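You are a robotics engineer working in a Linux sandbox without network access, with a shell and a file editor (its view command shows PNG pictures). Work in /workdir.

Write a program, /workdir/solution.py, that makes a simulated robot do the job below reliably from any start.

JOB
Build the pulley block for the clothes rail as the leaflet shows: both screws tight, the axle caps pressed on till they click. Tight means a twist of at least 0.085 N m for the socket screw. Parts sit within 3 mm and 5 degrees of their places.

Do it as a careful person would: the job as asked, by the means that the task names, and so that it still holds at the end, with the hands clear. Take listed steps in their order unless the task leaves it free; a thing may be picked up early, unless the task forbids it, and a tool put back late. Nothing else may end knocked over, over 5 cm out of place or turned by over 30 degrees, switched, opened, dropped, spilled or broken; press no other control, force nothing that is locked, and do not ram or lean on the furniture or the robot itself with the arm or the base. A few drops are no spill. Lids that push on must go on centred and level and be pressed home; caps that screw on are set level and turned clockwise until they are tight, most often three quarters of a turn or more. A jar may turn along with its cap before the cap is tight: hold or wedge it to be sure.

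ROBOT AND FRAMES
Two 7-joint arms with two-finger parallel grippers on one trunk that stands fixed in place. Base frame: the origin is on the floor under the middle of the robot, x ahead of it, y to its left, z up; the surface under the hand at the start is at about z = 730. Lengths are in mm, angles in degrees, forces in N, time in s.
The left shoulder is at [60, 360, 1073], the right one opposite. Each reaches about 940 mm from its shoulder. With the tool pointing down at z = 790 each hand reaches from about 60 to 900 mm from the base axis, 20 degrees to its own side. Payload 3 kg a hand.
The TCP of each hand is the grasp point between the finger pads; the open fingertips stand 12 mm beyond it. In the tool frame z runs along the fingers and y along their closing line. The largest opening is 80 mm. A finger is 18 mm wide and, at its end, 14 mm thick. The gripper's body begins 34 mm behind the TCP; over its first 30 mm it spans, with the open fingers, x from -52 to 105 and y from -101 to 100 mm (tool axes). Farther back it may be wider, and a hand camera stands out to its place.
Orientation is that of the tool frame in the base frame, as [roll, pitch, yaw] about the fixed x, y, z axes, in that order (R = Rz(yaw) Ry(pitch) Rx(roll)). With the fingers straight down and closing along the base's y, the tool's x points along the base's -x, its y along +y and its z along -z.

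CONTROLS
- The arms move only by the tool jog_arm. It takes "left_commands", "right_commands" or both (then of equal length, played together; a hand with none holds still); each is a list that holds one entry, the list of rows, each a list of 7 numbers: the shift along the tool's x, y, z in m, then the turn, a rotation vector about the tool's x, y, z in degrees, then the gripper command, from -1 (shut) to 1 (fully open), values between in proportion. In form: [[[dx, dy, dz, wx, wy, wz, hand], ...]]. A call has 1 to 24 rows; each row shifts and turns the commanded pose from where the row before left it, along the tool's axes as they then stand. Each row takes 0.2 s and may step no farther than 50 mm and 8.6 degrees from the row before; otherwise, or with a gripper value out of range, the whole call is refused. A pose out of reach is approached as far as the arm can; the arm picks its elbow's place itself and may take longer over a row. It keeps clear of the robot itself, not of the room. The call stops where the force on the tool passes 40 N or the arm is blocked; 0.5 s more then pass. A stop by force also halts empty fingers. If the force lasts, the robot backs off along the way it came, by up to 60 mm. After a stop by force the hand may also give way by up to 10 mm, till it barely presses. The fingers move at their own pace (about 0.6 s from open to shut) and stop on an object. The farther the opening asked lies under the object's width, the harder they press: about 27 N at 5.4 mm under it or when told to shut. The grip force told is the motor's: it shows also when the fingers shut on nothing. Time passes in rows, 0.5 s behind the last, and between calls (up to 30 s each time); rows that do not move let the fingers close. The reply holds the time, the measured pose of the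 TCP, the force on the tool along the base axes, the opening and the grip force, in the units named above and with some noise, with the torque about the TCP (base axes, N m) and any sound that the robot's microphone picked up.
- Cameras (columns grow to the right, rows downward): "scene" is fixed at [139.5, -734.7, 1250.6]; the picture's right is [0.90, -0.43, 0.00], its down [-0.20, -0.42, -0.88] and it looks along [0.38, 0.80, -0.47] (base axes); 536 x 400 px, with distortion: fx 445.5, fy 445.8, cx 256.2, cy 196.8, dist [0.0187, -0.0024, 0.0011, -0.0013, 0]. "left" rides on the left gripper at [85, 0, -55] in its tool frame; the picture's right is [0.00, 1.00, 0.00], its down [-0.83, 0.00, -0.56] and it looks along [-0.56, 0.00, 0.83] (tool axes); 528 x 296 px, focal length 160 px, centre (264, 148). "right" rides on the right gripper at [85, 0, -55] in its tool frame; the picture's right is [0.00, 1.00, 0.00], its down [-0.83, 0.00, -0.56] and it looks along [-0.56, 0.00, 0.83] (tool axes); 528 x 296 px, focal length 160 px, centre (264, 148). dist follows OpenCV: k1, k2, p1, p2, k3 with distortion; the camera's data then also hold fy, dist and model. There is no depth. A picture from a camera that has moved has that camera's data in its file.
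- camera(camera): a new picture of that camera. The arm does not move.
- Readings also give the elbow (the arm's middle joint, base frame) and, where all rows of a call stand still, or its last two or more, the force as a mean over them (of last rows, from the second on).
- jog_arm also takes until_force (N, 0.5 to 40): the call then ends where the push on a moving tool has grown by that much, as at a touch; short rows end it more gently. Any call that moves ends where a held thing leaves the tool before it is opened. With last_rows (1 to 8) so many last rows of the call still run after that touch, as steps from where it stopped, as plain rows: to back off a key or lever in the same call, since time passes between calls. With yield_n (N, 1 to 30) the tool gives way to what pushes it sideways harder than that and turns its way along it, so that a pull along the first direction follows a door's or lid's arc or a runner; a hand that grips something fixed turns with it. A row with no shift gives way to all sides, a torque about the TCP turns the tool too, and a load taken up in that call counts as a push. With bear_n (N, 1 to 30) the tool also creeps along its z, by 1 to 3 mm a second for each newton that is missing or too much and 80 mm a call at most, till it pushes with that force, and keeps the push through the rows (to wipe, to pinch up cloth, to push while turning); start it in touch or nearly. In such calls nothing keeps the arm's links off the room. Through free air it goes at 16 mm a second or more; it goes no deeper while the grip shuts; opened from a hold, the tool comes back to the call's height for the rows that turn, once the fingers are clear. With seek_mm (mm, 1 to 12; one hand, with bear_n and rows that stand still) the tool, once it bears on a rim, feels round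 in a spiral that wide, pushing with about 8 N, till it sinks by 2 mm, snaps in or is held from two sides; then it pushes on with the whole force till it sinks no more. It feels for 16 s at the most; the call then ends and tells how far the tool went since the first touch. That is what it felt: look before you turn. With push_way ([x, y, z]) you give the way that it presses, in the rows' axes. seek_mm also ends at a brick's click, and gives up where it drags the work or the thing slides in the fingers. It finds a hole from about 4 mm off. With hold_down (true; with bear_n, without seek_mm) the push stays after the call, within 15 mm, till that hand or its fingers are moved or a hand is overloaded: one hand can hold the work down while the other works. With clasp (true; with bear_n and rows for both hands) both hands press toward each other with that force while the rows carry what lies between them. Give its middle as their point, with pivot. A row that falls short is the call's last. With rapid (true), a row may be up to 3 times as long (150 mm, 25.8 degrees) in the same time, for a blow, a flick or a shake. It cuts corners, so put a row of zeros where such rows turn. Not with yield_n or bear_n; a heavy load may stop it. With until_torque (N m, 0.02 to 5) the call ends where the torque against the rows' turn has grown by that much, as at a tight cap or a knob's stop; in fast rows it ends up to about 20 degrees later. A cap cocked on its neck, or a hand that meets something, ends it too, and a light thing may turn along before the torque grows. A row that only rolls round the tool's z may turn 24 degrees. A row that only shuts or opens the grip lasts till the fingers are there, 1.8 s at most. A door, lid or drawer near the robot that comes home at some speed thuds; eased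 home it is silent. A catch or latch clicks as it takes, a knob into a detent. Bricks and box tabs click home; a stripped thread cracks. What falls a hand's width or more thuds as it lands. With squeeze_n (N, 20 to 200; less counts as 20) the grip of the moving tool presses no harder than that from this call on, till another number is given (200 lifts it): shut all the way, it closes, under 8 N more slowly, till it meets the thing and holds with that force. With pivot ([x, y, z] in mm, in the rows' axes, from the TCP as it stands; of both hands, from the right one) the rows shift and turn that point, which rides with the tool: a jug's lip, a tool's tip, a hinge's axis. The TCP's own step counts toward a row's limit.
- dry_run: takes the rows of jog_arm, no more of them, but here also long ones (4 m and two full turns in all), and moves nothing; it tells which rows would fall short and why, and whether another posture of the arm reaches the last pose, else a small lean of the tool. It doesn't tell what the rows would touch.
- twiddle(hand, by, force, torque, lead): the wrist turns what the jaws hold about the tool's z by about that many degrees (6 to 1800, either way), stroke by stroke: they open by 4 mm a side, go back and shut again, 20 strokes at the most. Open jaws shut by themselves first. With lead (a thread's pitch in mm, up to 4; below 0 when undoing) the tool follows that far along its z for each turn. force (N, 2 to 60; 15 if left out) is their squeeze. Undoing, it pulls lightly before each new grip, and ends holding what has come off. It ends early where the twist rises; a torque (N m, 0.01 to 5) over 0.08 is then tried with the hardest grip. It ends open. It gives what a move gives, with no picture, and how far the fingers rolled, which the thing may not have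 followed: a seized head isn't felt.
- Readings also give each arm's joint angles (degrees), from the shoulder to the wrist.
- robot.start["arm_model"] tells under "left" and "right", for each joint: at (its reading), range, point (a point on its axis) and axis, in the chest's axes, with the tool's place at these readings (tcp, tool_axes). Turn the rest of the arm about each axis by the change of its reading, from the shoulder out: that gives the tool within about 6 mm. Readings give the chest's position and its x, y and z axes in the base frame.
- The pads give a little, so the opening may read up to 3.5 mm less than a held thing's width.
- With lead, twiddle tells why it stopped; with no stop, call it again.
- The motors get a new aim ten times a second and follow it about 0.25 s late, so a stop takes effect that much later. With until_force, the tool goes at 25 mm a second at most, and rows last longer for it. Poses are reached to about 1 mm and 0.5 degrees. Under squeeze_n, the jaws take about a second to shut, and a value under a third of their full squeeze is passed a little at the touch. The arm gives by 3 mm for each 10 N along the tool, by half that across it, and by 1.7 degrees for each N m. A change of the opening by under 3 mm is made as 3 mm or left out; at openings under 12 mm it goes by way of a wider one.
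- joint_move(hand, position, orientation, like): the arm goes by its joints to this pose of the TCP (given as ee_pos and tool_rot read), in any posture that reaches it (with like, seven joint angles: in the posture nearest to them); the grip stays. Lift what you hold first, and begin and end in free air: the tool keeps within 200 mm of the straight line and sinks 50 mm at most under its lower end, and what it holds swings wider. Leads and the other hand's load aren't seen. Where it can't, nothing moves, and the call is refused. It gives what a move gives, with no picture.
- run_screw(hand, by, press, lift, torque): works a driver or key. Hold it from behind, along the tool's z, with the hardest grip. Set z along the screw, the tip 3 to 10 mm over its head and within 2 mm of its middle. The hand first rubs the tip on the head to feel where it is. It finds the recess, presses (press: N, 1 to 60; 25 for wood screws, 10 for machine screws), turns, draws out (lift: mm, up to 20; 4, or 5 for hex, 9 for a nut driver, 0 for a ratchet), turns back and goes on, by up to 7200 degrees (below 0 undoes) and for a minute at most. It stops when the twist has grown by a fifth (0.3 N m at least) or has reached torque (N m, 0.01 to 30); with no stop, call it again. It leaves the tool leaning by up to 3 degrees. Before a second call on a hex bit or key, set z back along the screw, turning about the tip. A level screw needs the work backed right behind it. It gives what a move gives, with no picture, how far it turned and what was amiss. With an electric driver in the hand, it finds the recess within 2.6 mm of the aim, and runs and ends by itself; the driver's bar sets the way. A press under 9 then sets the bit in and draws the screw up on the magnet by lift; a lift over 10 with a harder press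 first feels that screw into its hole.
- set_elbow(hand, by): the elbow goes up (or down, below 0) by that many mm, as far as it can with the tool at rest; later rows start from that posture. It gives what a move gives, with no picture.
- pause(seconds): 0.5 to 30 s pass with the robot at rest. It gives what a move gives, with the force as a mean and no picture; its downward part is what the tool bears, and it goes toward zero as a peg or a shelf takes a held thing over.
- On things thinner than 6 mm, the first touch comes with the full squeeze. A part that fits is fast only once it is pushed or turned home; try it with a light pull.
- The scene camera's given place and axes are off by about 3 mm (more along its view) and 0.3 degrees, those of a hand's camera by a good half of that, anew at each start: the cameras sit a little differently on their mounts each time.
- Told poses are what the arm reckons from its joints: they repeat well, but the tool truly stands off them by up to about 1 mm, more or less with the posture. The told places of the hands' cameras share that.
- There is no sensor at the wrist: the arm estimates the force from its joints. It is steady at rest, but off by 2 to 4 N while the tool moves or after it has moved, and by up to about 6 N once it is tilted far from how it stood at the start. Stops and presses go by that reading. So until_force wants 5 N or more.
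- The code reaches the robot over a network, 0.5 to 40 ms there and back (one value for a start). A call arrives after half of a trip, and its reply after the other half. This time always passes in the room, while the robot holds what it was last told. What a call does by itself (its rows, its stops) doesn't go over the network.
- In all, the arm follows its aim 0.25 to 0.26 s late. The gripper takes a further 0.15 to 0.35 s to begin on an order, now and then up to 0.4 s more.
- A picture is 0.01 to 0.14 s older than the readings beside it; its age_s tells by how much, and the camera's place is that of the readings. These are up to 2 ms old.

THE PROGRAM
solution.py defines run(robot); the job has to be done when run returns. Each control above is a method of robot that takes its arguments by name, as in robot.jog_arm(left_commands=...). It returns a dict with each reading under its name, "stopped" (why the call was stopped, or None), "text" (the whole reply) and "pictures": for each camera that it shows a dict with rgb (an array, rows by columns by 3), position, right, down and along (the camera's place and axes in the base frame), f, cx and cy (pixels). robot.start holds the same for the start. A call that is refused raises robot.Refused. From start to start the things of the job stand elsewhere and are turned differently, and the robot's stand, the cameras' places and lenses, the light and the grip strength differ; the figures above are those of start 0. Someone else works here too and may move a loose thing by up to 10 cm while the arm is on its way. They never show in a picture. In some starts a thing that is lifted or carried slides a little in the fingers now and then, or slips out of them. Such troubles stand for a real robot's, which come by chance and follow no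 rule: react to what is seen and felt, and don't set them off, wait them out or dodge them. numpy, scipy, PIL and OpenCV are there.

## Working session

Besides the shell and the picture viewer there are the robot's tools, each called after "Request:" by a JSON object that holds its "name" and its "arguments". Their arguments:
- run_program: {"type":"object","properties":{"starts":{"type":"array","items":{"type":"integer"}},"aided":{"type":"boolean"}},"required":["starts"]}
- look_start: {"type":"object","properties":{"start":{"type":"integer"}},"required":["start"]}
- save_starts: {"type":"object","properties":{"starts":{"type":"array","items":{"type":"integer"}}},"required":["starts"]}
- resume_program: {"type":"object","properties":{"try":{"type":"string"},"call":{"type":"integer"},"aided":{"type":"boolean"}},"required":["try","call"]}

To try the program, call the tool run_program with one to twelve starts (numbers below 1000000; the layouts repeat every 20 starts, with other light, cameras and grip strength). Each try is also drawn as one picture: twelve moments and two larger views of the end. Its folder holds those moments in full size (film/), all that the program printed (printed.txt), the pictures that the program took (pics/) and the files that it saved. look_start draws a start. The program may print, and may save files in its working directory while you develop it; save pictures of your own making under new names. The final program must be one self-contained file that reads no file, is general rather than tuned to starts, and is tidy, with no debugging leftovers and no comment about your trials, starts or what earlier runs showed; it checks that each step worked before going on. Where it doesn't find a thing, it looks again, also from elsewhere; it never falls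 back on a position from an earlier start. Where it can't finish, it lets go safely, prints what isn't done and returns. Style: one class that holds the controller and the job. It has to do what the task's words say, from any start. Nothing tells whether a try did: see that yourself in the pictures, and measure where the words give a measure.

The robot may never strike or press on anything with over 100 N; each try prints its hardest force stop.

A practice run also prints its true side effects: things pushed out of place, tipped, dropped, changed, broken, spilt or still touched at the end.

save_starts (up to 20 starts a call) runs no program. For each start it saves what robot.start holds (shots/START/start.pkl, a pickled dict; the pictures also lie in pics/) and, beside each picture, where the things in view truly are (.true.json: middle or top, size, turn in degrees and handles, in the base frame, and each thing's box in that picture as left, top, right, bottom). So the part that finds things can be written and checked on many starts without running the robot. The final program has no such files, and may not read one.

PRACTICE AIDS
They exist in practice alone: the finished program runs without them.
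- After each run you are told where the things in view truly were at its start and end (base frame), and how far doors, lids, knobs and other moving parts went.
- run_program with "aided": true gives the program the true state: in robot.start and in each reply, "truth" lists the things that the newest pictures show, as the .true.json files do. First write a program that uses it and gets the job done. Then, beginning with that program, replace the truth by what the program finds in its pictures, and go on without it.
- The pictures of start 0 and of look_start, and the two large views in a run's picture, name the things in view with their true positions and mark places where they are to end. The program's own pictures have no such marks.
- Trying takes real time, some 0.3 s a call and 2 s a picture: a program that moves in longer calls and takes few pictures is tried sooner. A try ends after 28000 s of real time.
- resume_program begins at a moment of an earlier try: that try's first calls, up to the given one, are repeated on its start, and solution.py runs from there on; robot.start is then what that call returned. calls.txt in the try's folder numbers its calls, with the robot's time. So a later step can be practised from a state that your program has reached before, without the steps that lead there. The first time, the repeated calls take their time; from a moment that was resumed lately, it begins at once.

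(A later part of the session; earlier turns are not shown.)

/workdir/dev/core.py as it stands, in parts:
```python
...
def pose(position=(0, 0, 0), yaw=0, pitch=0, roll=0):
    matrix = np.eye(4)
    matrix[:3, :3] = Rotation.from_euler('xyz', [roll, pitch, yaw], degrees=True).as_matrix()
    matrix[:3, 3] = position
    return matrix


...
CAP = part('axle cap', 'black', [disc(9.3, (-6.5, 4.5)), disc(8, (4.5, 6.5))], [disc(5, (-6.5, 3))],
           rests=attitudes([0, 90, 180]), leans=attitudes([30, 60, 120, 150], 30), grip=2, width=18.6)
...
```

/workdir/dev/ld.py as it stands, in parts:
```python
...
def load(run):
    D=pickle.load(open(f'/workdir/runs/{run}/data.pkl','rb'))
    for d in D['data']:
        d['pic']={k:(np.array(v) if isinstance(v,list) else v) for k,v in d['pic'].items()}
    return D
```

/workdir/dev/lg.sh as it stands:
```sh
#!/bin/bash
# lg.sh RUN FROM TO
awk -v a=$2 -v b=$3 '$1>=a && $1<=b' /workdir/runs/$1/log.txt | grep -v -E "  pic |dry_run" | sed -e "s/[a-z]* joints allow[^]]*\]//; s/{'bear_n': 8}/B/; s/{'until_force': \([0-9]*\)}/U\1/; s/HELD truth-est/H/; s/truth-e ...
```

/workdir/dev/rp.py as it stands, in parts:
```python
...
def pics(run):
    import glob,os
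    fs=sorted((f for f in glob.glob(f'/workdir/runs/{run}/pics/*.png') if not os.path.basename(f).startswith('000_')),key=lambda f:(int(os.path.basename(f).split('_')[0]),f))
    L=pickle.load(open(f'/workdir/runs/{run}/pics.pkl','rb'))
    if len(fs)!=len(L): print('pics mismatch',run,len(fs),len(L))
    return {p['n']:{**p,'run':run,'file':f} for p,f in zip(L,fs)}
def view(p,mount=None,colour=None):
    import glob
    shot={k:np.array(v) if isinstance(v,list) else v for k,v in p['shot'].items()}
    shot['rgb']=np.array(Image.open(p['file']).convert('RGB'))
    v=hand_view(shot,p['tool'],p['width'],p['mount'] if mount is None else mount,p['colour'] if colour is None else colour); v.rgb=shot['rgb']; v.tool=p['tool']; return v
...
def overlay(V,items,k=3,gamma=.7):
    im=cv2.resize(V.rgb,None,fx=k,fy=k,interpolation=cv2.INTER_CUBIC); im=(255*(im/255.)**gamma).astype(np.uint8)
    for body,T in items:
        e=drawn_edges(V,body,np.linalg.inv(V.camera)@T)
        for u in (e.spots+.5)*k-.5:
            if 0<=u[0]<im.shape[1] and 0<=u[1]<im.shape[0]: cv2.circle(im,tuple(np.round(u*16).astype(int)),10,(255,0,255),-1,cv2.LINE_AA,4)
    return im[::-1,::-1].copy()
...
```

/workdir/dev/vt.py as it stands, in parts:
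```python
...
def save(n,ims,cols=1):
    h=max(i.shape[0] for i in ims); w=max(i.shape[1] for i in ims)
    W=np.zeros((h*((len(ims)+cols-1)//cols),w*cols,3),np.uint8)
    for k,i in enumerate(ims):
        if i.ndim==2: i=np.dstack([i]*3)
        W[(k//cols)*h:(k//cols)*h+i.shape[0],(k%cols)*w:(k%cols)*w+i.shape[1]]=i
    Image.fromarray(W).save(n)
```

```bash
cd /workdir/dev; s(){ ./lg.sh $1 $2 $3 260 | cut -d' ' -f2,4- | cut -c1-${4:-190}; }; n=$(grep SNAG ../runs/024_start155/log.txt | awk '{print $1}'); s 024_start155 $((n-6)) $((n+1)); echo; n=$(grep SNAG ../runs/024_start153/log.txt | awk '{print $1}'); s 024_start153 $((n-12)) $((n+5)); echo; s 024_start150 482 561 | grep -v -E "^[0-9]+ r 1 " | cut -c1-150 | head -70
```

```text
394 r 12 [266.3 -174.9 788.4] [68.6 0.1 -0.2] F [1.2, 0.5, -0.1] w 0.0 
395 recognise 2 axle cap [251.6 -212.5 748.4] moved lean 106 share 0.22 merit -1.3 [(28, -1.5), (90, -1.5), (32, -1.7)] T [103.4 -174.5 -12.4] tilt 0 yaw -93
395 SEARCH right 
396 r 1 [266.6 -175. 795.5] [68.6 0.1 -0.2] F [0.5, 0.2, 0.9] w 0.0 right hand out of reach, approached as far as the arm can: row 1 (row 1: the arm would meet the robot's body; 
397 r 1 [266.8 -175. 795.5] [68.6 0.1 -0.2] F [0.5, 0.1, 0.6] w 0.0 right hand out of reach, approached as far as the arm can: row 1 (row 1: joint 4 at its end (1 is at the shoul
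398 r 13 [266.8 -175. 795.5] [68.6 0.1 -0.2] F [0.6, 0.1, 0.6] w 0.0 right hand out of reach, approached as far as the arm can: row 1 (row 1: joint 4 at its end (1 is at the shoul
399 r 3 [266.8 -175. 795.5] [68.6 0.1 -0.2] F [0.5, 0.1, 0.7] w 0.0 right hand out of reach, approached as far as the arm can: row 1 (row 1: joint 4 at its end (1 is at the shoul
400 joint_move {'stopped': None, 'clock': 688.4, 'left_ee_pos': [327.8, 449.6, 999.1], 'left_tool_rot': [-179.8, 0.3, -180.0], 'left_contact_force': [-0.5, -0.5, 2.0], 'left_moment': [0.11, 
400 SNAG RuntimeError('the right hand did not get through')
400 FIT right axle cap (0, -25, 792)
400 FIND right axle cap
401 r 13 [403.3 -33.8 786.8] [29.6 0.3 0.4] F [0.5, 0.2, 0.8] w 0.0 

310 r 24 U5 [475.9 -16.7 796.6] [75.9 -0. -0.8] F [0.4, 1.0, 2.9] w 8.8 H [0.1 -0.3 -0. ] tilt 0 yaw -89 
311 r 1 U5 [475.9 -16.7 796.6] [75.9 -0. -0.8] F [-1.1, 0.4, 6.1] w 8.8 H [0.1 -0.3 -0. ] tilt 0 yaw -89 
312 r 2 [475.8 -16.7 796.6] [75.9 -0. -0.8] F [-0.2, 0.9, 0.6] w 18.8 
312 CHECK_SEATED right socket screw (0, -65, 772.5)
313 r 1 [475.7 -16.6 820.3] [75.9 -0.1 -0.8] F [-0.1, 2.0, 0.6] w 18.8 
314 r 3 [475.8 -16.8 820. ] [75.9 -0. -0.8] F [0.0, 1.8, 0.8] w 18.8 
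315 confirm 1 socket screw [475.3 -16.8 772.4] moved [1.1 -0.5 -0.1] share 0.54 merit 2.2 T [0.7 -0.2 -0.4] tilt 0 yaw -89
315 RUN_IN right (0, -65, 772.5)
316 r 19 [473.8 -16.6 817.2] [204.6 0.3 -0.1] F [0.0, 0.4, 0.4] w 18.8 
317 r 5 U7 [474. -16.4 798. ] [204.5 0.3 -0.1] F [-0.5, 1.5, 0.4] w 18.8 
318 r 22 [474.3 -16.3 797.5] [205.1 -0.1 0. ] F [0.8, 2.0, 0.7] w 20.0 
319 r 22 [473.9 -16.2 797.6] [205.2 -0. 0.2] F [-0.2, 1.3, -1.6] w 19.5 
320 r 22 [474.2 -16.1 797.2] [205.1 0.2 0.4] F [0.8, 0.5, -1.8] w 19.8 
321 r 22 [474.7 -16. 797.4] [205.4 -0.2 0.3] F [-0.1, 1.6, 0.6] w 19.5 
322 r 22 [473.9 -16.5 796.6] [51.8 -0. -0. ] F [0.5, -0.5, 1.5] w 19.5 | stops so far: 1, the hardest at 40 N | stop
322 SNAG RuntimeError('the hand was stopped in a stroke')
322 RUN_IN right (0, -65, 772.5)
323 r 1 [474.4 -16.6 818.2] [51.7 -0.1 -0. ] F [0.7, 0.0, 0.4] w 19.5 | stops so far: 1, the hardest at 40 N
324 r 22 [473.8 -16.7 817.3] [204.4 -0.2 0.1] F [0.1, 1.4, -0.8] w 19.5 | stops so far: 1, the hardest at 40 N
325 r 5 U7 [474.2 -16.8 798.3] [204.4 -0.1 0.1] F [-0.2, 1.4, -0.4] w 19.5 | stops so far: 1, the hardest at 40 N
326 r 22 [473.7 -15.8 798.2] [204.9 0.1 0.3] F [-0.2, 1.0, 0.1] w 20.5 | stops so far: 1, the hardest at 40 N
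327 r 22 [474. -16.3 797.5] [205.1 0. 0.3] F [0.4, 1.4, -0.4] w 20.2 | stops so far: 1, the hardest at 40 N

482 r 24 U7 [626.5 -166.4 819.2] [75.8 0.2 1.9] F [0.4, 0.0, 2.8] w 8.4 H [-0.2 1.9 -0. ] tilt 1 yaw -85 | STOP
482 SNAG RuntimeError('the socket screw does not go into its seat')
482 FIT right socket screw (0, -65, 772.5)
482 SET_DOWN right 
484 r 15 [514.7 -185.5 803. ] [123.6 55. -0.2] F [1.2, 1.1, 0.8] w 8.4 H [-1.4 0.8 -1.5] tilt 54 yaw -25 
485 r 11 U6 [515.1 -185.1 771.7] [123.6 55.2 -0.1] F [-0.7, 1.1, 3.4] w 8.4 H [-1.8 1.5 -1.3] tilt 54 yaw -25 
486 r 2 [515.1 -185.2 770.9] [123.6 55.2 -0.1] F [0.5, 1.0, 0.5] w 18.5 
486 FIND right socket screw
488 r 10 [515.5 -168.5 812.2] [109. 0.1 -0.1] F [-0.8, -0.2, 0.5] w 18.5 
490 r 12 [556.3 -181.9 811.6] [33.8 -0.1 0.2] F [-1.4, 0.7, 0.4] w 18.5 
491 recognise 2 socket screw [522.9 -198.5 746.1] moved lean 87 share 0.23 merit -1.2 [(87, -1.5), (87, -1.5), (87, -2.2)] T [1.1 1.5 -0.1] tilt 86 ya
491 OVERLOOK right socket screw
493 r 15 [596.1 -190.2 875.4] [-60.3 -0. -0.3] F [-1.4, -0.1, 0.6] w 23.4 
495 r 13 [582.4 -226.1 874.9] [19.6 -0.1 0.1] F [0.2, 1.7, 1.0] w 23.4 
497 r 13 [615.4 -246.2 875.3] [99.7 -0. -0.1] F [-1.3, 0.9, 0.4] w 23.4 
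499 r 13 [640.3 -216.5 875.9] [179.3 0.2 -0.1] F [-1.6, -0.3, 0.0] w 23.4 
500 trace [526.4 -195.3 745.6] lean 90 yaw 122 score 3.01 T [98.6 69.3 23.4] tilt 1 yaw -101 truth-est [-2.4 -1.7 0.4] tilt 86 yaw 21
501 r 8 [494.5 -180.2 799.2] [154.6 0.1 -0.1] F [-1.4, 0.7, 1.3] w 23.4 
503 r 14 [541.6 -163.7 799.5] [64.5 -0. 0.2] F [-0.5, 0.1, 0.8] w 23.4 
504 recognise 2 socket screw [525.9 -196.1 745.7] moved lean 87 share 0.24 merit -1.2 [(87, -1.3), (87, -1.3), (87, -1.6)] T [-1.9 -0.9 0.3] tilt 86 y
504 recognise 2 socket screw [764. -339.7 752.4] moved lean 107 share 0.07 merit -1.8 [(70, -2.0), (105, -2.0), (87, -2.2)] T [-240. 142.7 -6.4] tilt 
504 recognise 2 socket screw [722.2 -221.3 765. ] moved lean 180 share 0.13 merit -1.9 [(0, -1.9), (87, -2.6), (87, -2.6)] T [-198.2 24.3 -19. ] tilt 
504 recognise 2 socket screw [730.9 -335.5 746. ] moved lean 87 share 0.05 merit -2.4 [(87, -2.7), (87, -2.7), (87, -2.9)] T [-206.9 138.5 -0. ] tilt 
504 recognise 2 socket screw [809.3 -196.4 776.5] moved lean 118 share 0.35 merit 0.3 [(54, 0.3), (39, 0.2), (40, 0.1)] T [-183.3 166.4 -9.5] tilt 0 y
504 recognise 2 socket screw [730. -21.7 774.8] moved lean 42 share 0.15 merit -1.7 [(45, -1.7), (87, -2.0), (32, -2.1)] T [-104. -8.3 -7.8] tilt 0 ya
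504 recognise 2 socket screw [713.1 -318.1 746.1] moved lean 87 share 0.10 merit -2.4 [(87, -2.5), (87, -2.7), (87, -2.7)] T [-189.1 121.1 -0.1] tilt 
506 r 11 [793.3 -165.6 923. ] [117.1 -0. 0.1] F [-0.7, -0.5, 0.9] w 23.4 
508 r 12 [775.2 -203.9 884. ] [192.2 -0.1 -0. ] F [-0.2, 0.3, 2.2] w 23.4 
509 recognise 2 socket screw [810.1 -192.8 752.6] moved lean 121 share 0.38 merit 1.0 [(57, 0.4), (107, 0.3), (87, -0.2)] T [-184.1 162.8 14.4] tilt 0
509 SEARCH right 
510 r 24 [593.8 -433.4 960.9] [7.7 -0.3 -0. ] F [0.2, 0.8, 0.0] w 23.4 
511 r 3 [585.8 -442.5 960.5] [0.3 -0.2 -0. ] F [0.8, 0.6, -0.2] w 23.4 
513 r 8 [696.4 -302.8 949.2] [0. 0.1 -0.2] F [-1.2, -0.4, 0.9] w 23.4 
515 r 9 [496.3 -272. 950.5] [-0.4 0.1 0.1] F [0.5, -0.3, 0.6] w 23.4 
518 r 10 [329.8 -449.1 1000.6] [-0.3 0.1 -0. ] F [-0.1, 1.0, 0.8] w 23.4 
519 l 13 [588.2 237.7 959.6] [-0.1 0.2 0.2] F [-0.2, 1.1, 1.1] w 49.0 
521 l 8 [697.6 97.3 950.3] [-0.1 0.2 0.2] F [0.8, 1.6, 0.3] w 49.0 
523 l 9 [497.5 68.5 949.7] [0.1 -0.1 -0. ] F [1.3, 1.6, 0.2] w 49.0 
524 recognise 2 socket screw [738.8 170.7 746.1] moved lean 87 share 0.08 merit -2.4 [(87, -2.4), (87, -2.4), (87, -2.4)] T [-112.8 -200.7 20.9] tilt 
524 recognise 2 socket screw [763. 155.6 761.6] moved lean 39 share 0.07 merit -1.7 [(40, -1.7), (137, -1.7), (41, -1.7)] T [-137. -185.6 5.4] tilt 0 
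524 recognise 2 socket screw [611.2 -180.2 774.2] moved lean 58 share 0.34 merit 0.4 [(70, -0.1), (72, -0.1), (87, -0.1)] T [-87.2 -16.8 -28.2] tilt 8
524 recognise 2 socket screw [619.1 -175.9 780.5] moved lean 108 share 0.36 merit 0.7 [(122, 0.6), (107, 0.2), (87, -0.3)] T [-95.1 -21.1 -34.5] tilt 
524 recognise 2 socket screw [616.6 8.7 765.8] moved lean 100 share 0.49 merit 2.3 [(41, 2.2), (39, 2.0), (87, 1.9)] T [9.4 -38.7 1.2] tilt 0 yaw 81
524 recognise 2 socket screw [651.4 -164.9 781.5] moved lean 101 share 0.34 merit 0.4 [(67, 0.2), (71, -0.1), (87, -0.2)] T [-127.4 -32.1 -35.5] tilt 
525 l 16 [329.7 449.9 999.5] [0.1 -0.1 -0. ] F [0.6, 1.7, 0.6] w 49.0 
526 r 21 [651.5 11.2 819.2] [3.3 -0.1 0. ] F [-0.7, -1.1, 1.4] w 23.4 
528 r 14 [614. 43.3 819. ] [93.6 -0. 0.1] F [0.4, -0.1, 1.7] w 23.4 
529 recognise 2 socket screw [616.9 -0.2 765.4] moved lean 32 share 0.40 merit 1.6 [(38, 1.3), (87, 1.2), (87, 1.0)] T [9.1 -29.8 1.6] tilt 0 yaw 81
530 r 8 [608.3 -142.7 833.5] [108.1 -0. -0.2] F [-0.3, 0.5, 1.2] w 23.4 
532 r 12 [584.6 -177.8 834. ] [183.5 -0. 0.1] F [0.6, 0.3, 0.9] w 23.4 
533 confirm 2 socket screw [629.2 -170. 772.4] moved [3.3 -3.2 -0.1] share 0.18 merit -1.7 T [-105.2 -27. -26.4] tilt 86 yaw 21
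533 recognise 2 socket screw [616.8 -180.4 752.6] moved lean 67 share 0.36 merit 0.3 [(54, 0.1), (121, -0.2), (87, -0.7)] T [-92.8 -16.6 -6.6] tilt 86
534 r 10 [632.5 -135.5 835.4] [123.1 -0. 0.2] F [-1.3, -0.5, 1.0] w 23.4 
536 r 12 [674.6 -138.5 835.5] [48.5 -0. 0.1] F [-0.8, 0.5, 1.3] w 23.4 
537 confirm 2 socket screw [628.1 -166.7 772.6] moved [2.3 0. 0.1] share 0.18 merit -1.7 T [-104.1 -30.3 -26.6] tilt 86 yaw 21
537 recognise 2 socket screw [655.8 -159.4 766.6] moved lean 121 share 0.39 merit 1.1 [(134, 0.3), (87, 0.1), (133, -0.1)] T [-29.8 129.4 0.4] tilt 0 
537 SEARCH right 
539 r 9 [495.9 -142.1 900.2] [0.2 -0.1 -0.2] F [1.6, -0.4, 0.8] w 23.4 
541 r 14 [494.9 -502.4 919.5] [-0.1 -0.1 -0.1] F [0.2, 1.0, 1.0] w 23.4 
543 r 14 [665.6 -162.2 920.5] [-0.1 -0.1 -0. ] F [-0.6, -0.4, 0.9] w 23.4 
545 r 14 [755.7 -522.1 938.8] [0.1 0.1 0.1] F [0.0, 0.8, 1.9] w 23.4 
548 r 16 [330.3 -450.6 999.6] [0.1 -0. 0.1] F [0.5, 0.3, 1.3] w 23.4 
549 l 20 [493.2 -60.8 898.8] [0.1 -0.1 0.1] F [0.7, 1.1, 0.4] w 49.0 
551 l 14 [495.7 300.8 919.1] [-0.1 0.1 -0.1] F [1.2, 1.4, -0.8] w 49.0 
553 l 14 [664.9 -40.5 919.4] [-0.1 0.1 -0. ] F [0.2, 1.8, 0.9] w 49.0 
555 l 14 [755.6 320.7 938.9] [-0.1 0.1 -0.1] F [0.7, 1.6, -0.2] w 49.0 
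556 recognise 2 socket screw [765.8 -351.8 761.6] moved lean 134 share 0.06 merit -2.4 [(40, -2.4), (135, -2.5), (120, -2.5)] T [-241.8 154.8 -15.6] t
556 recognise 2 socket screw [826.6 -15. 784.9] moved lean 87 share 0.33 merit 0.4 [(107, 0.3), (105, 0.2), (119, 0.2)] T [-200.6 -15. -17.9] tilt 0 y
556 recognise 2 socket screw [755. 179.7 754.9] moved lean 120 share 0.12 merit -1.8 [(105, -1.9), (87, -2.1), (104, -2.1)] T [-129. -209.7 12.1] tilt
556 recognise 2 socket screw [756.9 -333.7 746.1] moved lean 87 share 0.03 merit -3.4 [(87, -3.4), (87, -3.4), (87, -3.5)] T [-232.9 136.7 -0.1] tilt 
```

```bash
cd /workdir/dev; s(){ ./lg.sh $1 $2 $3 260 | cut -d' ' -f2,4- | cut -c1-${4:-190}; }; s 024_start155 384 408 150| grep -v -E "^[0-9]+ r 1 "; grep -E "recognise.*axle cap" ../runs/024_start155/log.txt | head -8 | cut -c1-190; python3 - <<'EOF'
import pickle,glob,numpy as np
f=sorted(glob.glob('/workdir/shots/*/start.pkl'))[0]; s=pickle.load(open(f,'rb')); m=s['arm_model']['right']
print({k:np.round(v,2).tolist() if not isinstance(v,(dict,str)) else v for k,v in m.items()})
EOF
```

```text
384 r 3 [475.1 -24.1 820.1] [74. 0.1 -0. ] F [0.6, -0.2, -1.1] w 0.0 
385 r 3 U6 [475.2 -24.7 812.3] [74. 0.1 -0. ] F [0.3, 0.4, -1.1] w 0.0 
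386 r 20 U26 [474.4 -23.5 809.5] [74. 0.1 -0. ] F [0.3, 0.0, 0.1] w 0.0 | heard: snap | STOP
386 FIT right axle cap (0, -25, 792)
386 FIND right axle cap
388 r 5 [384.5 -19. 785.8] [74.5 -0. 0. ] F [0.7, -0.9, 0.0] w 0.0 
390 r 12 [345.5 -34. 786.1] [149.5 -0. -0.4] F [0.7, -0.1, -0.7] w 0.0 
391 recognise 2 axle cap [365.8 -43.2 751.2] moved lean 90 share 0.02 merit -4.6 [(90, -4.6), (90, -4.7), (90, -4.8)] T [109.2 19.2 39.8] tilt 1 yaw 1
391 recognise 2 axle cap [367.8 31.1 751.3] moved lean 90 share 0.17 merit -1.4 [(90, -1.5), (90, -1.5), (90, -1.7)] T [107.2 -55.1 39.7] tilt 1 yaw 1
391 recognise 2 axle cap [358.6 -9.8 751.1] moved lean 90 share 0.30 merit 0.0 [(90, -0.2), (90, -0.5), (90, -0.7)] T [116.4 -14.2 39.9] tilt 1 yaw 12
391 recognise 2 axle cap [366.6 16.6 751.3] moved lean 90 share 0.25 merit -0.7 [(90, -1.1), (90, -1.2), (90, -1.4)] T [108.4 -40.6 39.7] tilt 1 yaw 1
391 recognise 2 axle cap [253.4 -206.7 747.8] moved lean 90 share 0.33 merit 0.2 [(90, 0.1), (180, -0.2), (90, -0.8)] T [101.6 -180.3 -11.8] tilt 0 ya
391 recognise 2 axle cap [253.2 -123.4 736.4] moved share 0.30 merit -0.0 [(90, -1.1), (90, -1.4), (90, -1.4)] T [221.8 99.4 54.6] tilt 1 yaw 127
391 recognise 2 axle cap [252.9 -179.1 736.4] moved share 0.28 merit -0.2 [(90, -1.1), (90, -1.5), (90, -1.6)] T [102.1 -207.9 -0.4] tilt 0 yaw -93
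392 r 9 [225.7 -186.7 788.8] [143.7 -0.2 0.1] F [1.2, 0.7, -1.0] w 0.0 
394 r 12 [266.3 -174.9 788.4] [68.6 0.1 -0.2] F [1.2, 0.5, -0.1] w 0.0 
395 recognise 2 axle cap [251.6 -212.5 748.4] moved lean 106 share 0.22 merit -1.3 [(28, -1.5), (90, -1.5), (32, -1.7)] T [103.4 -174.5 -12.4] tilt 0 
395 SEARCH right 
398 r 13 [266.8 -175. 795.5] [68.6 0.1 -0.2] F [0.6, 0.1, 0.6] w 0.0 right hand out of reach, approached as far as the arm can: row 1 (row 1: joint 4 
399 r 3 [266.8 -175. 795.5] [68.6 0.1 -0.2] F [0.5, 0.1, 0.7] w 0.0 right hand out of reach, approached as far as the arm can: row 1 (row 1: joint 4 a
400 joint_move {'stopped': None, 'clock': 688.4, 'left_ee_pos': [327.8, 449.6, 999.1], 'left_tool_rot': [-179.8, 0.3, -180.0], 'left_contact_force': [
400 SNAG RuntimeError('the right hand did not get through')
400 FIT right axle cap (0, -25, 792)
400 FIND right axle cap
401 r 13 [403.3 -33.8 786.8] [29.6 0.3 0.4] F [0.5, 0.2, 0.8] w 0.0 
403 r 12 [367. -17.7 785.7] [104.7 0.1 0.1] F [0.7, -0.1, -1.6] w 0.0 
404 recognise 2 axle cap [384.6 -41. 751.3] moved lean 90 share 0.01 merit -4.8 [(90, -4.9), (90, -5.0), (90, -5.0)] T [90.4 17. 39.7] tilt 1 yaw 127
404 recognise 2 axle cap [349.1 43.2 751.3] moved lean 90 share 0.18 merit -1.6 [(90, -1.6), (90, -1.9), (90, -2.1)] T [125.9 -67.2 39.7] tilt 1 yaw 1
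404 recognise 2 axle cap [399.9 -8.5 751.4] moved lean 90 share 0.31 merit 0.1 [(180, -0.0), (90, -0.1), (0, -0.2)] T [75.1 -15.5 39.6] tilt 1 yaw 127
404 recognise 2 axle cap [253.5 -84.4 736.4] moved share 0.32 merit 0.2 [(90, -0.8), (90, -1.0), (90, -1.1)] T [221.5 60.4 54.6] tilt 1 yaw 127
404 recognise 2 axle cap [244.5 18.9 739.3] moved lean 90 share 0.19 merit -1.2 [(90, -1.3), (0, -1.3), (90, -1.5)] T [230.5 -42.9 51.7] tilt 1 yaw 12
404 recognise 2 axle cap [241.2 40.4 739.3] moved lean 90 share 0.23 merit -0.8 [(90, -0.9), (90, -1.0), (90, -1.0)] T [233.8 -64.4 51.7] tilt 1 yaw 1
404 recognise 2 axle cap [437.7 -3.6 757.1] moved lean 141 share 0.32 merit 0.3 [(60, 0.1), (35, -0.1), (90, -0.5)] T [37.3 -20.4 33.9] tilt 1 yaw 127
405 r 6 [413.3 21.4 798.7] [133.3 0.1 0.1] F [-1.4, 1.1, 0.9] w 0.0 
407 r 12 [406.5 -20.2 799.1] [208.1 0.3 0.2] F [-1.5, 0.0, 0.2] w 0.0 
408 recognise 2 axle cap [432.6 5.7 751.8] moved lean 116 share 0.11 merit -2.0 [(31, -2.0), (90, -2.1), (90, -2.3)] T [42.4 -29.7 39.2] tilt 1 yaw 12
408 SEARCH right 
  29   44.0     recognise 2 axle cap [ 350.4 -168.4  748.5] moved  lean 0 share 0.83 merit 6.2 [(90, 4.8), (90, 4.6), (90, 4.3)] truth-est [-0.4 -1.6 -0.5] tilt 0 yaw 127 0.1s
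  29   44.0     recognise 2 axle cap [304.1 188.5 751.3] moved  lean 90 share 0.19 merit -0.9 [(0, -0.9), (90, -0.9), (90, -1.0)] truth-est [  45.9 -358.5   -3.3] tilt 0 yaw 127 0.1s
  29   44.0     recognise 2 axle cap [306.6 192.3 751.2] moved  lean 90 share 0.13 merit -1.3 [(0, -1.3), (90, -1.4), (90, -1.4)] truth-est [  43.4 -362.3   -3.2] tilt 0 yaw 127 0.1s
  29   44.0     recognise 2 axle cap [301.3 175.3 751.2] moved  lean 90 share 0.13 merit -1.2 [(90, -1.3), (0, -1.3), (90, -1.4)] truth-est [  48.7 -345.3   -3.2] tilt 0 yaw 127 0.1s
  29   44.0     recognise 2 axle cap [303.7 225.  751.3] moved  lean 90 share 0.18 merit -0.9 [(90, -1.0), (90, -1.3), (90, -1.4)] truth-est [  46.3 -395.    -3.3] tilt 0 yaw 127 0.1s
 369  645.0     recognise 2 axle cap [ 350.2 -168.6  748.1] moved  lean 0 share 0.71 merit 7.4 [(180, 3.8), (90, 3.1), (90, 2.4)] truth-est [-0.2 -1.4 -0.1] tilt 0 yaw 127 0.4s
 391  674.5     recognise 2 axle cap [365.8 -43.2 751.2] moved  lean 90 share 0.02 merit -4.6 [(90, -4.6), (90, -4.7), (90, -4.8)] truth-est [109.2  19.2  39.8] tilt 1 yaw 127 0.4s
 391  674.5     recognise 2 axle cap [367.8  31.1 751.3] moved  lean 90 share 0.17 merit -1.4 [(90, -1.5), (90, -1.5), (90, -1.7)] truth-est [107.2 -55.1  39.7] tilt 1 yaw 127 0.2sTraceback (most recent call last):
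  File "<stdin>", line 3, in <module>
    return _wrapfunc(a, 'round', decimals=decimals, out=out)
    return _wrapit(obj, method, *args, **kwds)
    result = getattr(arr, method)(*args, **kwds)
numpy._core._exceptions._UFuncOutputCastingError: Cannot cast ufunc 'multiply' output from dtype('float64') to dtype('bool') with casting rule 'same_kind'
```

```bash
cd /workdir/dev; cat > t_cap.py <<'EOF'
from rp import *
P=list(pics('024_start155').values())
ims=[]
for p in P[1:4]+P[7:10]:
    V=view(p,colour=P[-1]['colour'] if p['hand']=='right' else [q for q in P if q['hand']=='left'][-1]['colour'])
    im=overlay(V,[(CAP,pose((355,-387,736.5)))],1)
    ims.append(np.hstack([im,np.dstack([np.uint8(255*V.colours['black'][::-1,::-1]*V.clear[::-1,::-1])]*3)]))
Image.fromarray(np.vstack(ims[:3]+ims[4:5])).save('../a.png')
import glob
s=pickle.load(open(sorted(glob.glob('/workdir/shots/*/start.pkl'))[0],'rb')); print(s['arm_model']['right'])
EOF
python3 t_cap.py
```

```text
{'at': [15.93, -2.2, 4.36, 119.8, 0.2, 62.4, 20.22], 'range': [[-164.0, 164.0], [-99.0, 99.0], [-164.0, 164.0], [6.0, 174.0], [-164.0, 164.0], [-33.0, 179.0], [-209.0, 119.0]], 'point': [[60.0, -360.0, 0.0], [60.0, -360.0, 0.0], [48.3, -363.3, 315.8], [125.6, -334.7, 318.9], [480.8, -203.8, 214.1], [480.8, -203.8, 214.1], [563.4, -173.4, 107.1]], 'axis': [[0.0, 0.0, 1.0], [-0.2745, 0.9616, 0.0], [-0.037, -0.0105, 0.9993], [-0.3468, 0.9379, -0.0029], [0.8317, 0.3061, -0.4633], [-0.3453, 0.9385, 0.0002], [0.0, 0.0002, -1.0]], 'slides': [False, False, False, False, False, False, False], 'tcp': [563.4, -173.3, 7.1], 'tool_axes': [[-1.0, 0.0003, 0.0], [0.0003, 1.0, 0.0002], [0.0, 0.0002, -1.0]]}
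```

View /workdir/a.png

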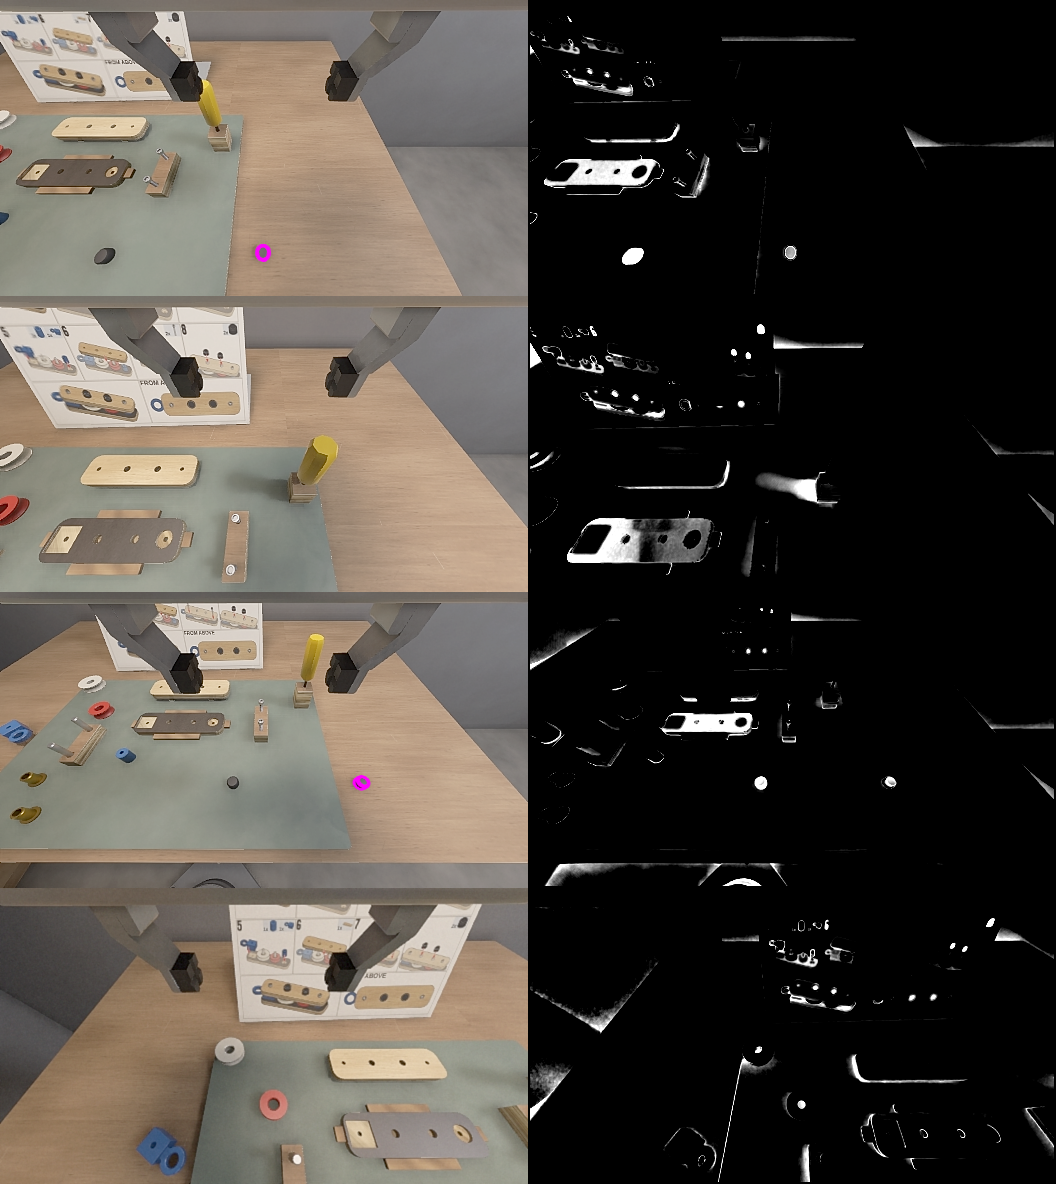

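```bash
cd /workdir/dev; s(){ ./lg.sh $1 $2 $3 260 | cut -d' ' -f2,4- | cut -c1-${4:-190}; }; n=$(grep SNAG ../runs/024_start145/log.txt | awk '{print $1}'); s 024_start145 $((n-6)) $((n+22)) 130 | grep -v -E "^[0-9]+ [rl] "; echo; n=$(grep SNAG ../runs/024_start144/log.txt | head -1| awk '{print $1}'); s 024_start144 $((n-14)) $((n+18)) 130| grep -v -E "^[0-9]+ [rl] 1 "; echo; for r in ../runs/024*; do echo $(basename $r) $(grep -c SEARCH $r/log.txt) $(awk '/ FIND /{c=0} /recognise/{c++; if(c==2) printf "%s:%s ", $1, $5 $6}' $r/log.txt); done
```

```text
117 recognise 2 axle [711.1 348.9 751.5] moved lean 39 share 0.60 merit 3.4 [(42, 3.4), (59, 3.1), (70, 3.0)] T [-111.1 -133.9 17.
117 TAKE left axle 
120 confirm 1 axle [706.7 351.2 751.5] moved [-4.4 2.3 -0.1] lean 39 share 0.49 merit 1.4 T [-106.7 -136.2 17.5] tilt 0 yaw -90
120 SNAG RuntimeError('the axle is no longer where it was')
120 FIT left axle (0, 25, 769)
120 FIND left axle
124 recognise 2 axle [713.1 351.1 756.7] moved lean 60 share 0.54 merit 3.2 [(38, 2.6), (41, 2.3), (43, 2.2)] T [-113.1 -136.1 12.
124 OVERLOOK left axle
132 trace [579.7 236.7 748.7] lean 81 yaw -179 score 2.01 T [20.3 -21.7 20.3] tilt 0 yaw -90 truth-est [15.3 -351.7 20.3] tilt 0 y
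136 confirm 2 axle [600.9 216.5 769.1] moved [-0.1 0.1 0.1] share 0.51 merit 3.2 T [-0.9 -1.5 -0.1] tilt 0 yaw -101
136 TAKE left axle 
140 confirm 1 axle [600.9 216. 768.9] moved [-0. -0.5 -0.1] share 0.67 merit 3.7 T [-0.9 -1. 0.1] tilt 0 yaw -101
142 ways 760 ('cost 1', ([-75.1, -0. , 0. ]), ([-75.1, -0. , 0. ]), 'lean 0')
142 INSERT left 
142 SIGHT left 

206 l 4 [614.2 122.7 786.5] [-74.8 0.1 -0.1] F [0.0, -0.4, 1.8] w 33.5 
207 confirm 1 spacer [614.5 121.5 752.2] moved [0.3 -1.3 -0. ] share 0.72 merit 5.3 T [0.5 0.5 0.8] tilt 0 yaw -158
207 confirm 3 spacer [614.2 122.6 752.5] moved [0. -0.2 0.2] share 0.75 merit 10.1 T [0.8 -0.6 0.5] tilt 0 yaw -158
208 l 6 U7 [614.4 122.6 762.4] [-74.8 0.1 -0.1] F [1.7, 0.1, 1.6] w 33.5 
209 l 2 [614.4 122.6 762.4] [-74.8 0.1 -0.1] F [1.7, 0.1, 1.5] w 19.1 
209 ways 176 ('cost 1', ([-75., -0., 0.]), ([-90., -0., 0.]), 'lean 0')
209 INSERT left 
209 SIGHT left 
210 l 2 [613.8 123. 795.1] [-74.8 0.1 -0.1] F [0.0, 1.1, 0.4] w 19.1 H [0.2 -1. 1.1] tilt 0 yaw -158 
211 l 15 [573.4 -164.1 801.8] [-90. 0.1 0.2] F [0.8, -0.1, 0.7] w 19.1 H [0.6 -1. 0.4] tilt 0 yaw -173 
212 sight spacer tip [-0.4 -1.4 -0. ] lean 0.2 share 0.59 T [1. 0.5 0.4] tilt 0 yaw -173
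212 host [0.4 0.2 0.1]
214 l 11 U6 [575. -164.3 773.9] [-90. 0.1 0.2] F [0.4, -0.6, -0.1] w 19.1 H [0.4 0.7 1.3] tilt 3 yaw -172 | STOP
216 l 2 U9 [574.6 -163.7 774. ] [-89.9 0.2 -0.3] F [1.3, -0.4, 1.5] w 19.1 H [0.9 1. 1.2] tilt 4 yaw -171 | STOP
217 l 3 {'bear_n': 10, 'seek_mm': 3, 'push_way': [-0.003490651415223732, 0.005235931932136362, 0.9999801999887294]} [573.3 -162.2 
219 l 2 U9 [573.7 -162.6 773.4] [-90.1 0.1 -0.1] F [-1.7, 3.3, 6.9] w 18.7 H [0.7 1. 1.8] tilt 7 yaw -166 
219 SNAG RuntimeError('the spacer does not go into its seat')
219 FIT left spacer (0, -65, 761)
219 SET_DOWN left 
220 l 2 [573.5 -162. 819. ] [-90.1 0.1 -0.1] F [-1.1, -0.3, -1.1] w 18.7 H [0.9 1.4 1.2] tilt 7 yaw -166 
222 l 22 [611.5 119.7 795.9] [21.6 -0. 0.2] F [1.0, -0.4, 0.1] w 18.7 H [-0.9 0.1 1.3] tilt 7 yaw -55 
223 l 11 U6 [611.5 119.3 763.9] [21.6 -0.1 0.2] F [0.8, -0.7, 0.9] w 18.7 H [-0.9 0.5 1.3] tilt 7 yaw -55 
224 l 2 [611.5 119.3 763.9] [22.1 -0.1 0.2] F [1.1, 0.8, 1.0] w 28.9 
224 FIND left spacer
226 l 5 [647. 123.4 798.7] [6.9 0. -0.1] F [0.0, -1.8, 0.4] w 28.9 
228 l 14 [617.1 84.6 799.1] [-83.4 0.1 0. ] F [0.4, -1.1, 1.9] w 28.9 
229 recognise 2 spacer [610.5 120. 752.3] moved share 0.75 merit 8.4 [(90, 1.5), (90, 1.4), (90, 1.0)] T [0.5 -1. 0.7] tilt 0 yaw 
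229 TAKE left spacer 
231 l 5 [610.3 119.5 786.6] [-105.1 -0.1 0.1] F [-0.6, 0.5, 0.0] w 33.9 
232 confirm 1 spacer [610.4 119.1 752.1] moved [-0. -0.9 -0.2] share 0.72 merit 5.3 T [0.6 -0.1 0.9] tilt 0 yaw -54
232 confirm 3 spacer [610.5 119.8 752.3] moved [0. -0.2 -0. ] share 0.75 merit 10.1 T [0.5 -0.8 0.7] tilt 0 yaw -54
233 l 6 U7 [610.5 119.7 762.7] [-105. -0.1 0.1] F [1.1, 0.0, 2.4] w 33.9 
234 l 2 [610.4 119.7 762.6] [-105. -0.1 0.1] F [1.1, 0.1, 2.4] w 19.1 
234 ways 178 ('cost 4', ([-105., -0., 0.]), ([-90., -0., 0.]), 'lean 0')
234 INSERT left 
234 SIGHT left 
235 l 2 [610. 120.3 795.3] [-105. -0.1 0.1] F [1.8, -0.2, 0.7] w 19.1 H [-0.1 -0.5 1. ] tilt 0 yaw -55 
236 l 14 [573.6 -165.4 802.5] [-90.3 -0.2 0.1] F [0.9, -1.7, 2.1] w 19.1 H [0.4 0.3 0.8] tilt 0 yaw -40 
237 sight spacer tip [-0.5 -0.4 0. ] lean 0.1 share 0.64 T [0.8 0.7 0.8] tilt 0 yaw -40
237 host [-0.5 -0.5 -0.4]

024_start144 0 29:hangingeye
024_start145 2 29:hangingeye 53:axle[549.1
024_start146 0 29:hangingeye 93:axle[475.8 120:axle[606.2
024_start147 0 29:hangingeye
024_start148 0 29:hangingeye 195:hangingeye
024_start149 0 29:hangingeye
024_start150 7 29:hangingeye 107:flangedbush 504:socketscrew 577:socketscrew 652:socketscrew 727:socketscrew
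024_start151 0 29:hangingeye
024_start152 0 29:hangingeye 184:smallsheave
024_start153 0 36:hangingeye
024_start154 0 37:hangingeye 212:spacer[319.6 227:spacer[398.2
024_start155 2 29:hangingeye 391:axlecap 404:axlecap
```

```bash
cd /workdir/dev; s(){ ./lg.sh $1 $2 $3 260 | cut -d' ' -f2,4- | cut -c1-${4:-190}; }; s 024_start145 29 117 150 | grep -v -E "^[0-9]+ [rl] " | grep -E "axle |axle$|SEARCH|trace|FIND" | grep -v "axle cap" | head -30; echo; s 024_start150 104 112 150 | grep -v -E "^[0-9]+ [rl] "; grep -E "recognise.*bush" ../runs/024_start150/log.txt | head -4 | cut -c1-180
```

```text
29 FIT left axle (0, 25, 769)
29 OVERLOOK left axle
37 FIND left axle
41 confirm 2 axle [600.7 216.2 768.8] moved [-0.2 -0.2 -0.2] share 0.39 merit 1.2 T [-0.7 -1.2 0.2] tilt 0 yaw -90
41 recognise 2 axle [597.1 215.9 746.9] moved lean 90 share 0.36 merit 0.5 [(42, 0.5), (58, 0.3), (55, 0.3)] T [2.9 -0.9 22.1] tilt 0 yaw -90
41 OVERLOOK left axle
49 trace [550.1 231.6 763.8] lean 19 yaw -137 score 1.03 T [-5.1 -16.6 5.2] tilt 0 yaw -90 truth-est [44.9 -346.6 5.2] tilt 0 yaw -90
53 recognise 2 axle [549.1 225.4 762.7] moved lean 14 share 0.25 merit -0.6 [(166, -0.7)] T [-4.1 -10.4 6.3] tilt 0 yaw -90
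53 recognise 2 axle [421.4 117.4 756.5] moved lean 60 share 0.49 merit 2.0 [(51, 1.0), (40, 0.7), (49, 0.5)] T [123.6 97.6 12.5] tilt 0 yaw -90
53 recognise 2 axle [764.7 219.9 762.3] moved lean 44 share 0.15 merit -1.2 [(44, -1.3), (36, -1.4), (45, -1.4)] T [-164.7 -4.9 6.7] tilt 0 yaw -90
53 recognise 2 axle [415.7 87.8 752. ] moved lean 76 share 0.58 merit 2.7 [(60, 2.5), (33, 1.3), (38, 0.8)] T [129.3 127.2 17. ] tilt 0 yaw -90
53 recognise 2 axle [747.9 -97.1 746.9] moved lean 90 share 0.31 merit 0.1 [(90, 0.1), (90, -0.0), (90, -0.1)] T [-147.9 312.1 22.1] tilt 0 yaw -90
53 recognise 2 axle [434.6 -153.4 765. ] moved share 0.17 merit -1.6 [(90, -1.8), (90, -1.8), (90, -2.0)] T [110.4 368.4 4. ] tilt 0 yaw -90
53 recognise 2 axle [795.5 -74.4 734.8] moved lean 90 share 0.39 merit 0.5 [(90, 0.2), (73, 0.2), (52, 0.1)] T [-195.5 289.4 34.2] tilt 0 yaw -90
57 recognise 2 axle [403.9 98.1 749.6] moved lean 71 share 0.26 merit -0.6 [(55, -1.4), (56, -1.5), (37, -1.5)] T [141.1 116.9 19.4] tilt 0 yaw -90
57 SEARCH left 
72 recognise 2 axle [702. 341.5 756.3] moved lean 53 share 0.40 merit 0.7 [(53, 0.2), (57, 0.1), (75, -0.1)] T [-102. -126.5 12.7] tilt 0 yaw -90
72 recognise 2 axle [446.6 311.2 762.6] moved lean 38 share 0.19 merit -0.8 [(37, -0.8), (39, -0.9), (70, -0.9)] T [98.4 -96.2 6.4] tilt 0 yaw -90
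72 recognise 2 axle [677.4 -211.2 746.9] moved lean 90 share 0.32 merit 0.2 [(90, 0.1), (90, 0.1), (41, 0.0)] T [-77.4 426.2 22.1] tilt 0 yaw -90
72 recognise 2 axle [728.1 330.9 753.1] moved lean 69 share 0.18 merit -1.1 [(90, -1.2), (90, -1.3), (69, -1.4)] T [-128.1 -115.9 15.9] tilt 0 yaw -90
72 recognise 2 axle [489.8 -235.8 749.3] moved lean 34 share 0.26 merit -0.3 [(55, -0.8), (0, -0.9), (42, -0.9)] T [55.2 450.8 19.7] tilt 0 yaw -90
72 recognise 2 axle [771.5 322.8 761.9] moved lean 38 share 0.07 merit -1.3 [(41, -1.5), (41, -1.5), (38, -1.6)] T [-171.5 -107.8 7.1] tilt 0 yaw -90
76 recognise 2 axle [674.2 -206.1 761.7] moved lean 34 share 0.36 merit 0.6 [(50, 0.3), (90, 0.0), (90, -0.0)] T [-74.2 421.1 7.3] tilt 0 yaw -90
82 recognise 2 axle [449.1 301. 761.9] moved lean 42 share 0.39 merit 1.4 [(32, 1.4), (55, 1.2), (71, 1.1)] T [95.9 -86. 7.1] tilt 0 yaw -90
86 recognise 2 axle [737.3 342.3 761. ] moved lean 54 share 0.35 merit 0.7 [(90, -0.3), (40, -0.5), (38, -0.6)] T [-137.3 -127.3 8. ] tilt 0 yaw -90
86 SEARCH left 
105 recognise 2 axle [762. -214.8 746.9] moved lean 90 share 0.05 merit -3.1 [(90, -3.1), (90, -3.3), (90, -3.3)] T [-162. 429.8 22.1] tilt 0 yaw -90
105 recognise 2 axle [765.8 325.9 759.5] moved lean 53 share 0.11 merit -2.0 [(74, -2.0), (57, -2.0), (56, -2.1)] T [-165.8 -110.9 9.5] tilt 0 yaw -90
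105 recognise 2 axle [706.4 344.4 757.8] moved lean 90 share 0.35 merit 0.4 [(90, 0.1), (51, 0.0), (59, -0.0)] T [-106.4 -129.4 11.2] tilt 0 yaw -90
105 recognise 2 axle [753.2 -184.7 746.9] moved lean 90 share 0.04 merit -3.2 [(90, -3.3), (90, -3.3), (90, -3.3)] T [-153.2 399.7 22.1] tilt 0 yaw -9

107 recognise 2 flanged bush [487.4 192. 746.3] moved lean 78 share 0.17 merit -2.1 [(72, -2.3), (136, -2.8), (72, -2.8)] T [-54.4 -60. 4.7] tilt 0 ya
107 recognise 2 flanged bush [794.5 -89.4 745.9] moved lean 41 share 0.32 merit 0.0 [(0, -0.0), (104, -0.0), (180, -0.1)] T [-168.5 13.4 17.1] tilt 0 
107 recognise 2 flanged bush [432.5 132.1 750.5] moved share 0.79 merit 11.2 [(104, 3.4), (104, 3.4), (104, 3.0)] T [0.5 -0.1 0.5] tilt 0 yaw -169
107 recognise 2 flanged bush [758.6 -64.7 752. ] moved lean 104 share 0.00 merit -0.0 [(104, -0.0), (20, -0.0), (20, -0.0)] T [-132.6 -11.3 11. ] tilt
107 recognise 2 flanged bush [433.3 127.1 751.5] moved lean 104 share 0.38 merit 1.7 [(104, 1.2), (104, 1.1), (104, 1.0)] T [-0.3 4.9 -0.5] tilt 0 yaw
107 recognise 2 flanged bush [780.8 -98.4 750.8] moved share 0.00 merit -0.0 [(104, -0.0), (104, -0.0), (104, -0.0)] T [-154.8 22.4 12.2] tilt 0 yaw 4
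107 recognise 2 flanged bush [501.9 -85.9 750.9] moved lean 180 share 0.13 merit -1.1 [(104, -1.4), (104, -1.4), (104, -1.5)] T [124.1 9.9 12.1] tilt 
111 recognise 2 flanged bush [432.3 132.8 750.5] moved share 0.78 merit 10.6 [(104, 4.8), (104, 4.5), (104, 4.4)] T [0.7 -0.8 0.5] tilt 0 yaw -169
111 TAKE left flanged bush 
  29   46.6     recognise 2 flanged bush [483.7  70.7 750.7] moved  lean 0 share 0.74 merit 6.9 [(104, 4.3), (104, 3.9), (104, 2.5)] truth-est [ 0.3 -0.7  0.3] tilt 0 yaw 48 0.2s
  29   46.6     recognise 2 flanged bush [483.6 183.4 750.7] moved  lean 0 share 0.65 merit 5.3 [(12, 4.3), (12, 4.2), (17, 3.3)] truth-est [ 0.4 -0.4  0.3] tilt 0 yaw -170 0.5s
  29   46.6     recognise 2 flanged bush [483.6 183.4 750.7] moved  lean 0 share 0.65 merit 5.3 [(104, 2.4), (104, 2.2), (180, 2.0)] truth-est [ 0.4 -0.4  0.3] tilt 0 yaw -170 0.2s
  29   46.6     recognise 2 flanged bush [480.   57.2 751.9] moved  lean 104 share 0.31 merit 0.2 [(104, -0.1), (104, -0.9), (104, -1.0)] truth-est [ 4.  12.8 -0.9] tilt 0 yaw 48 0
```

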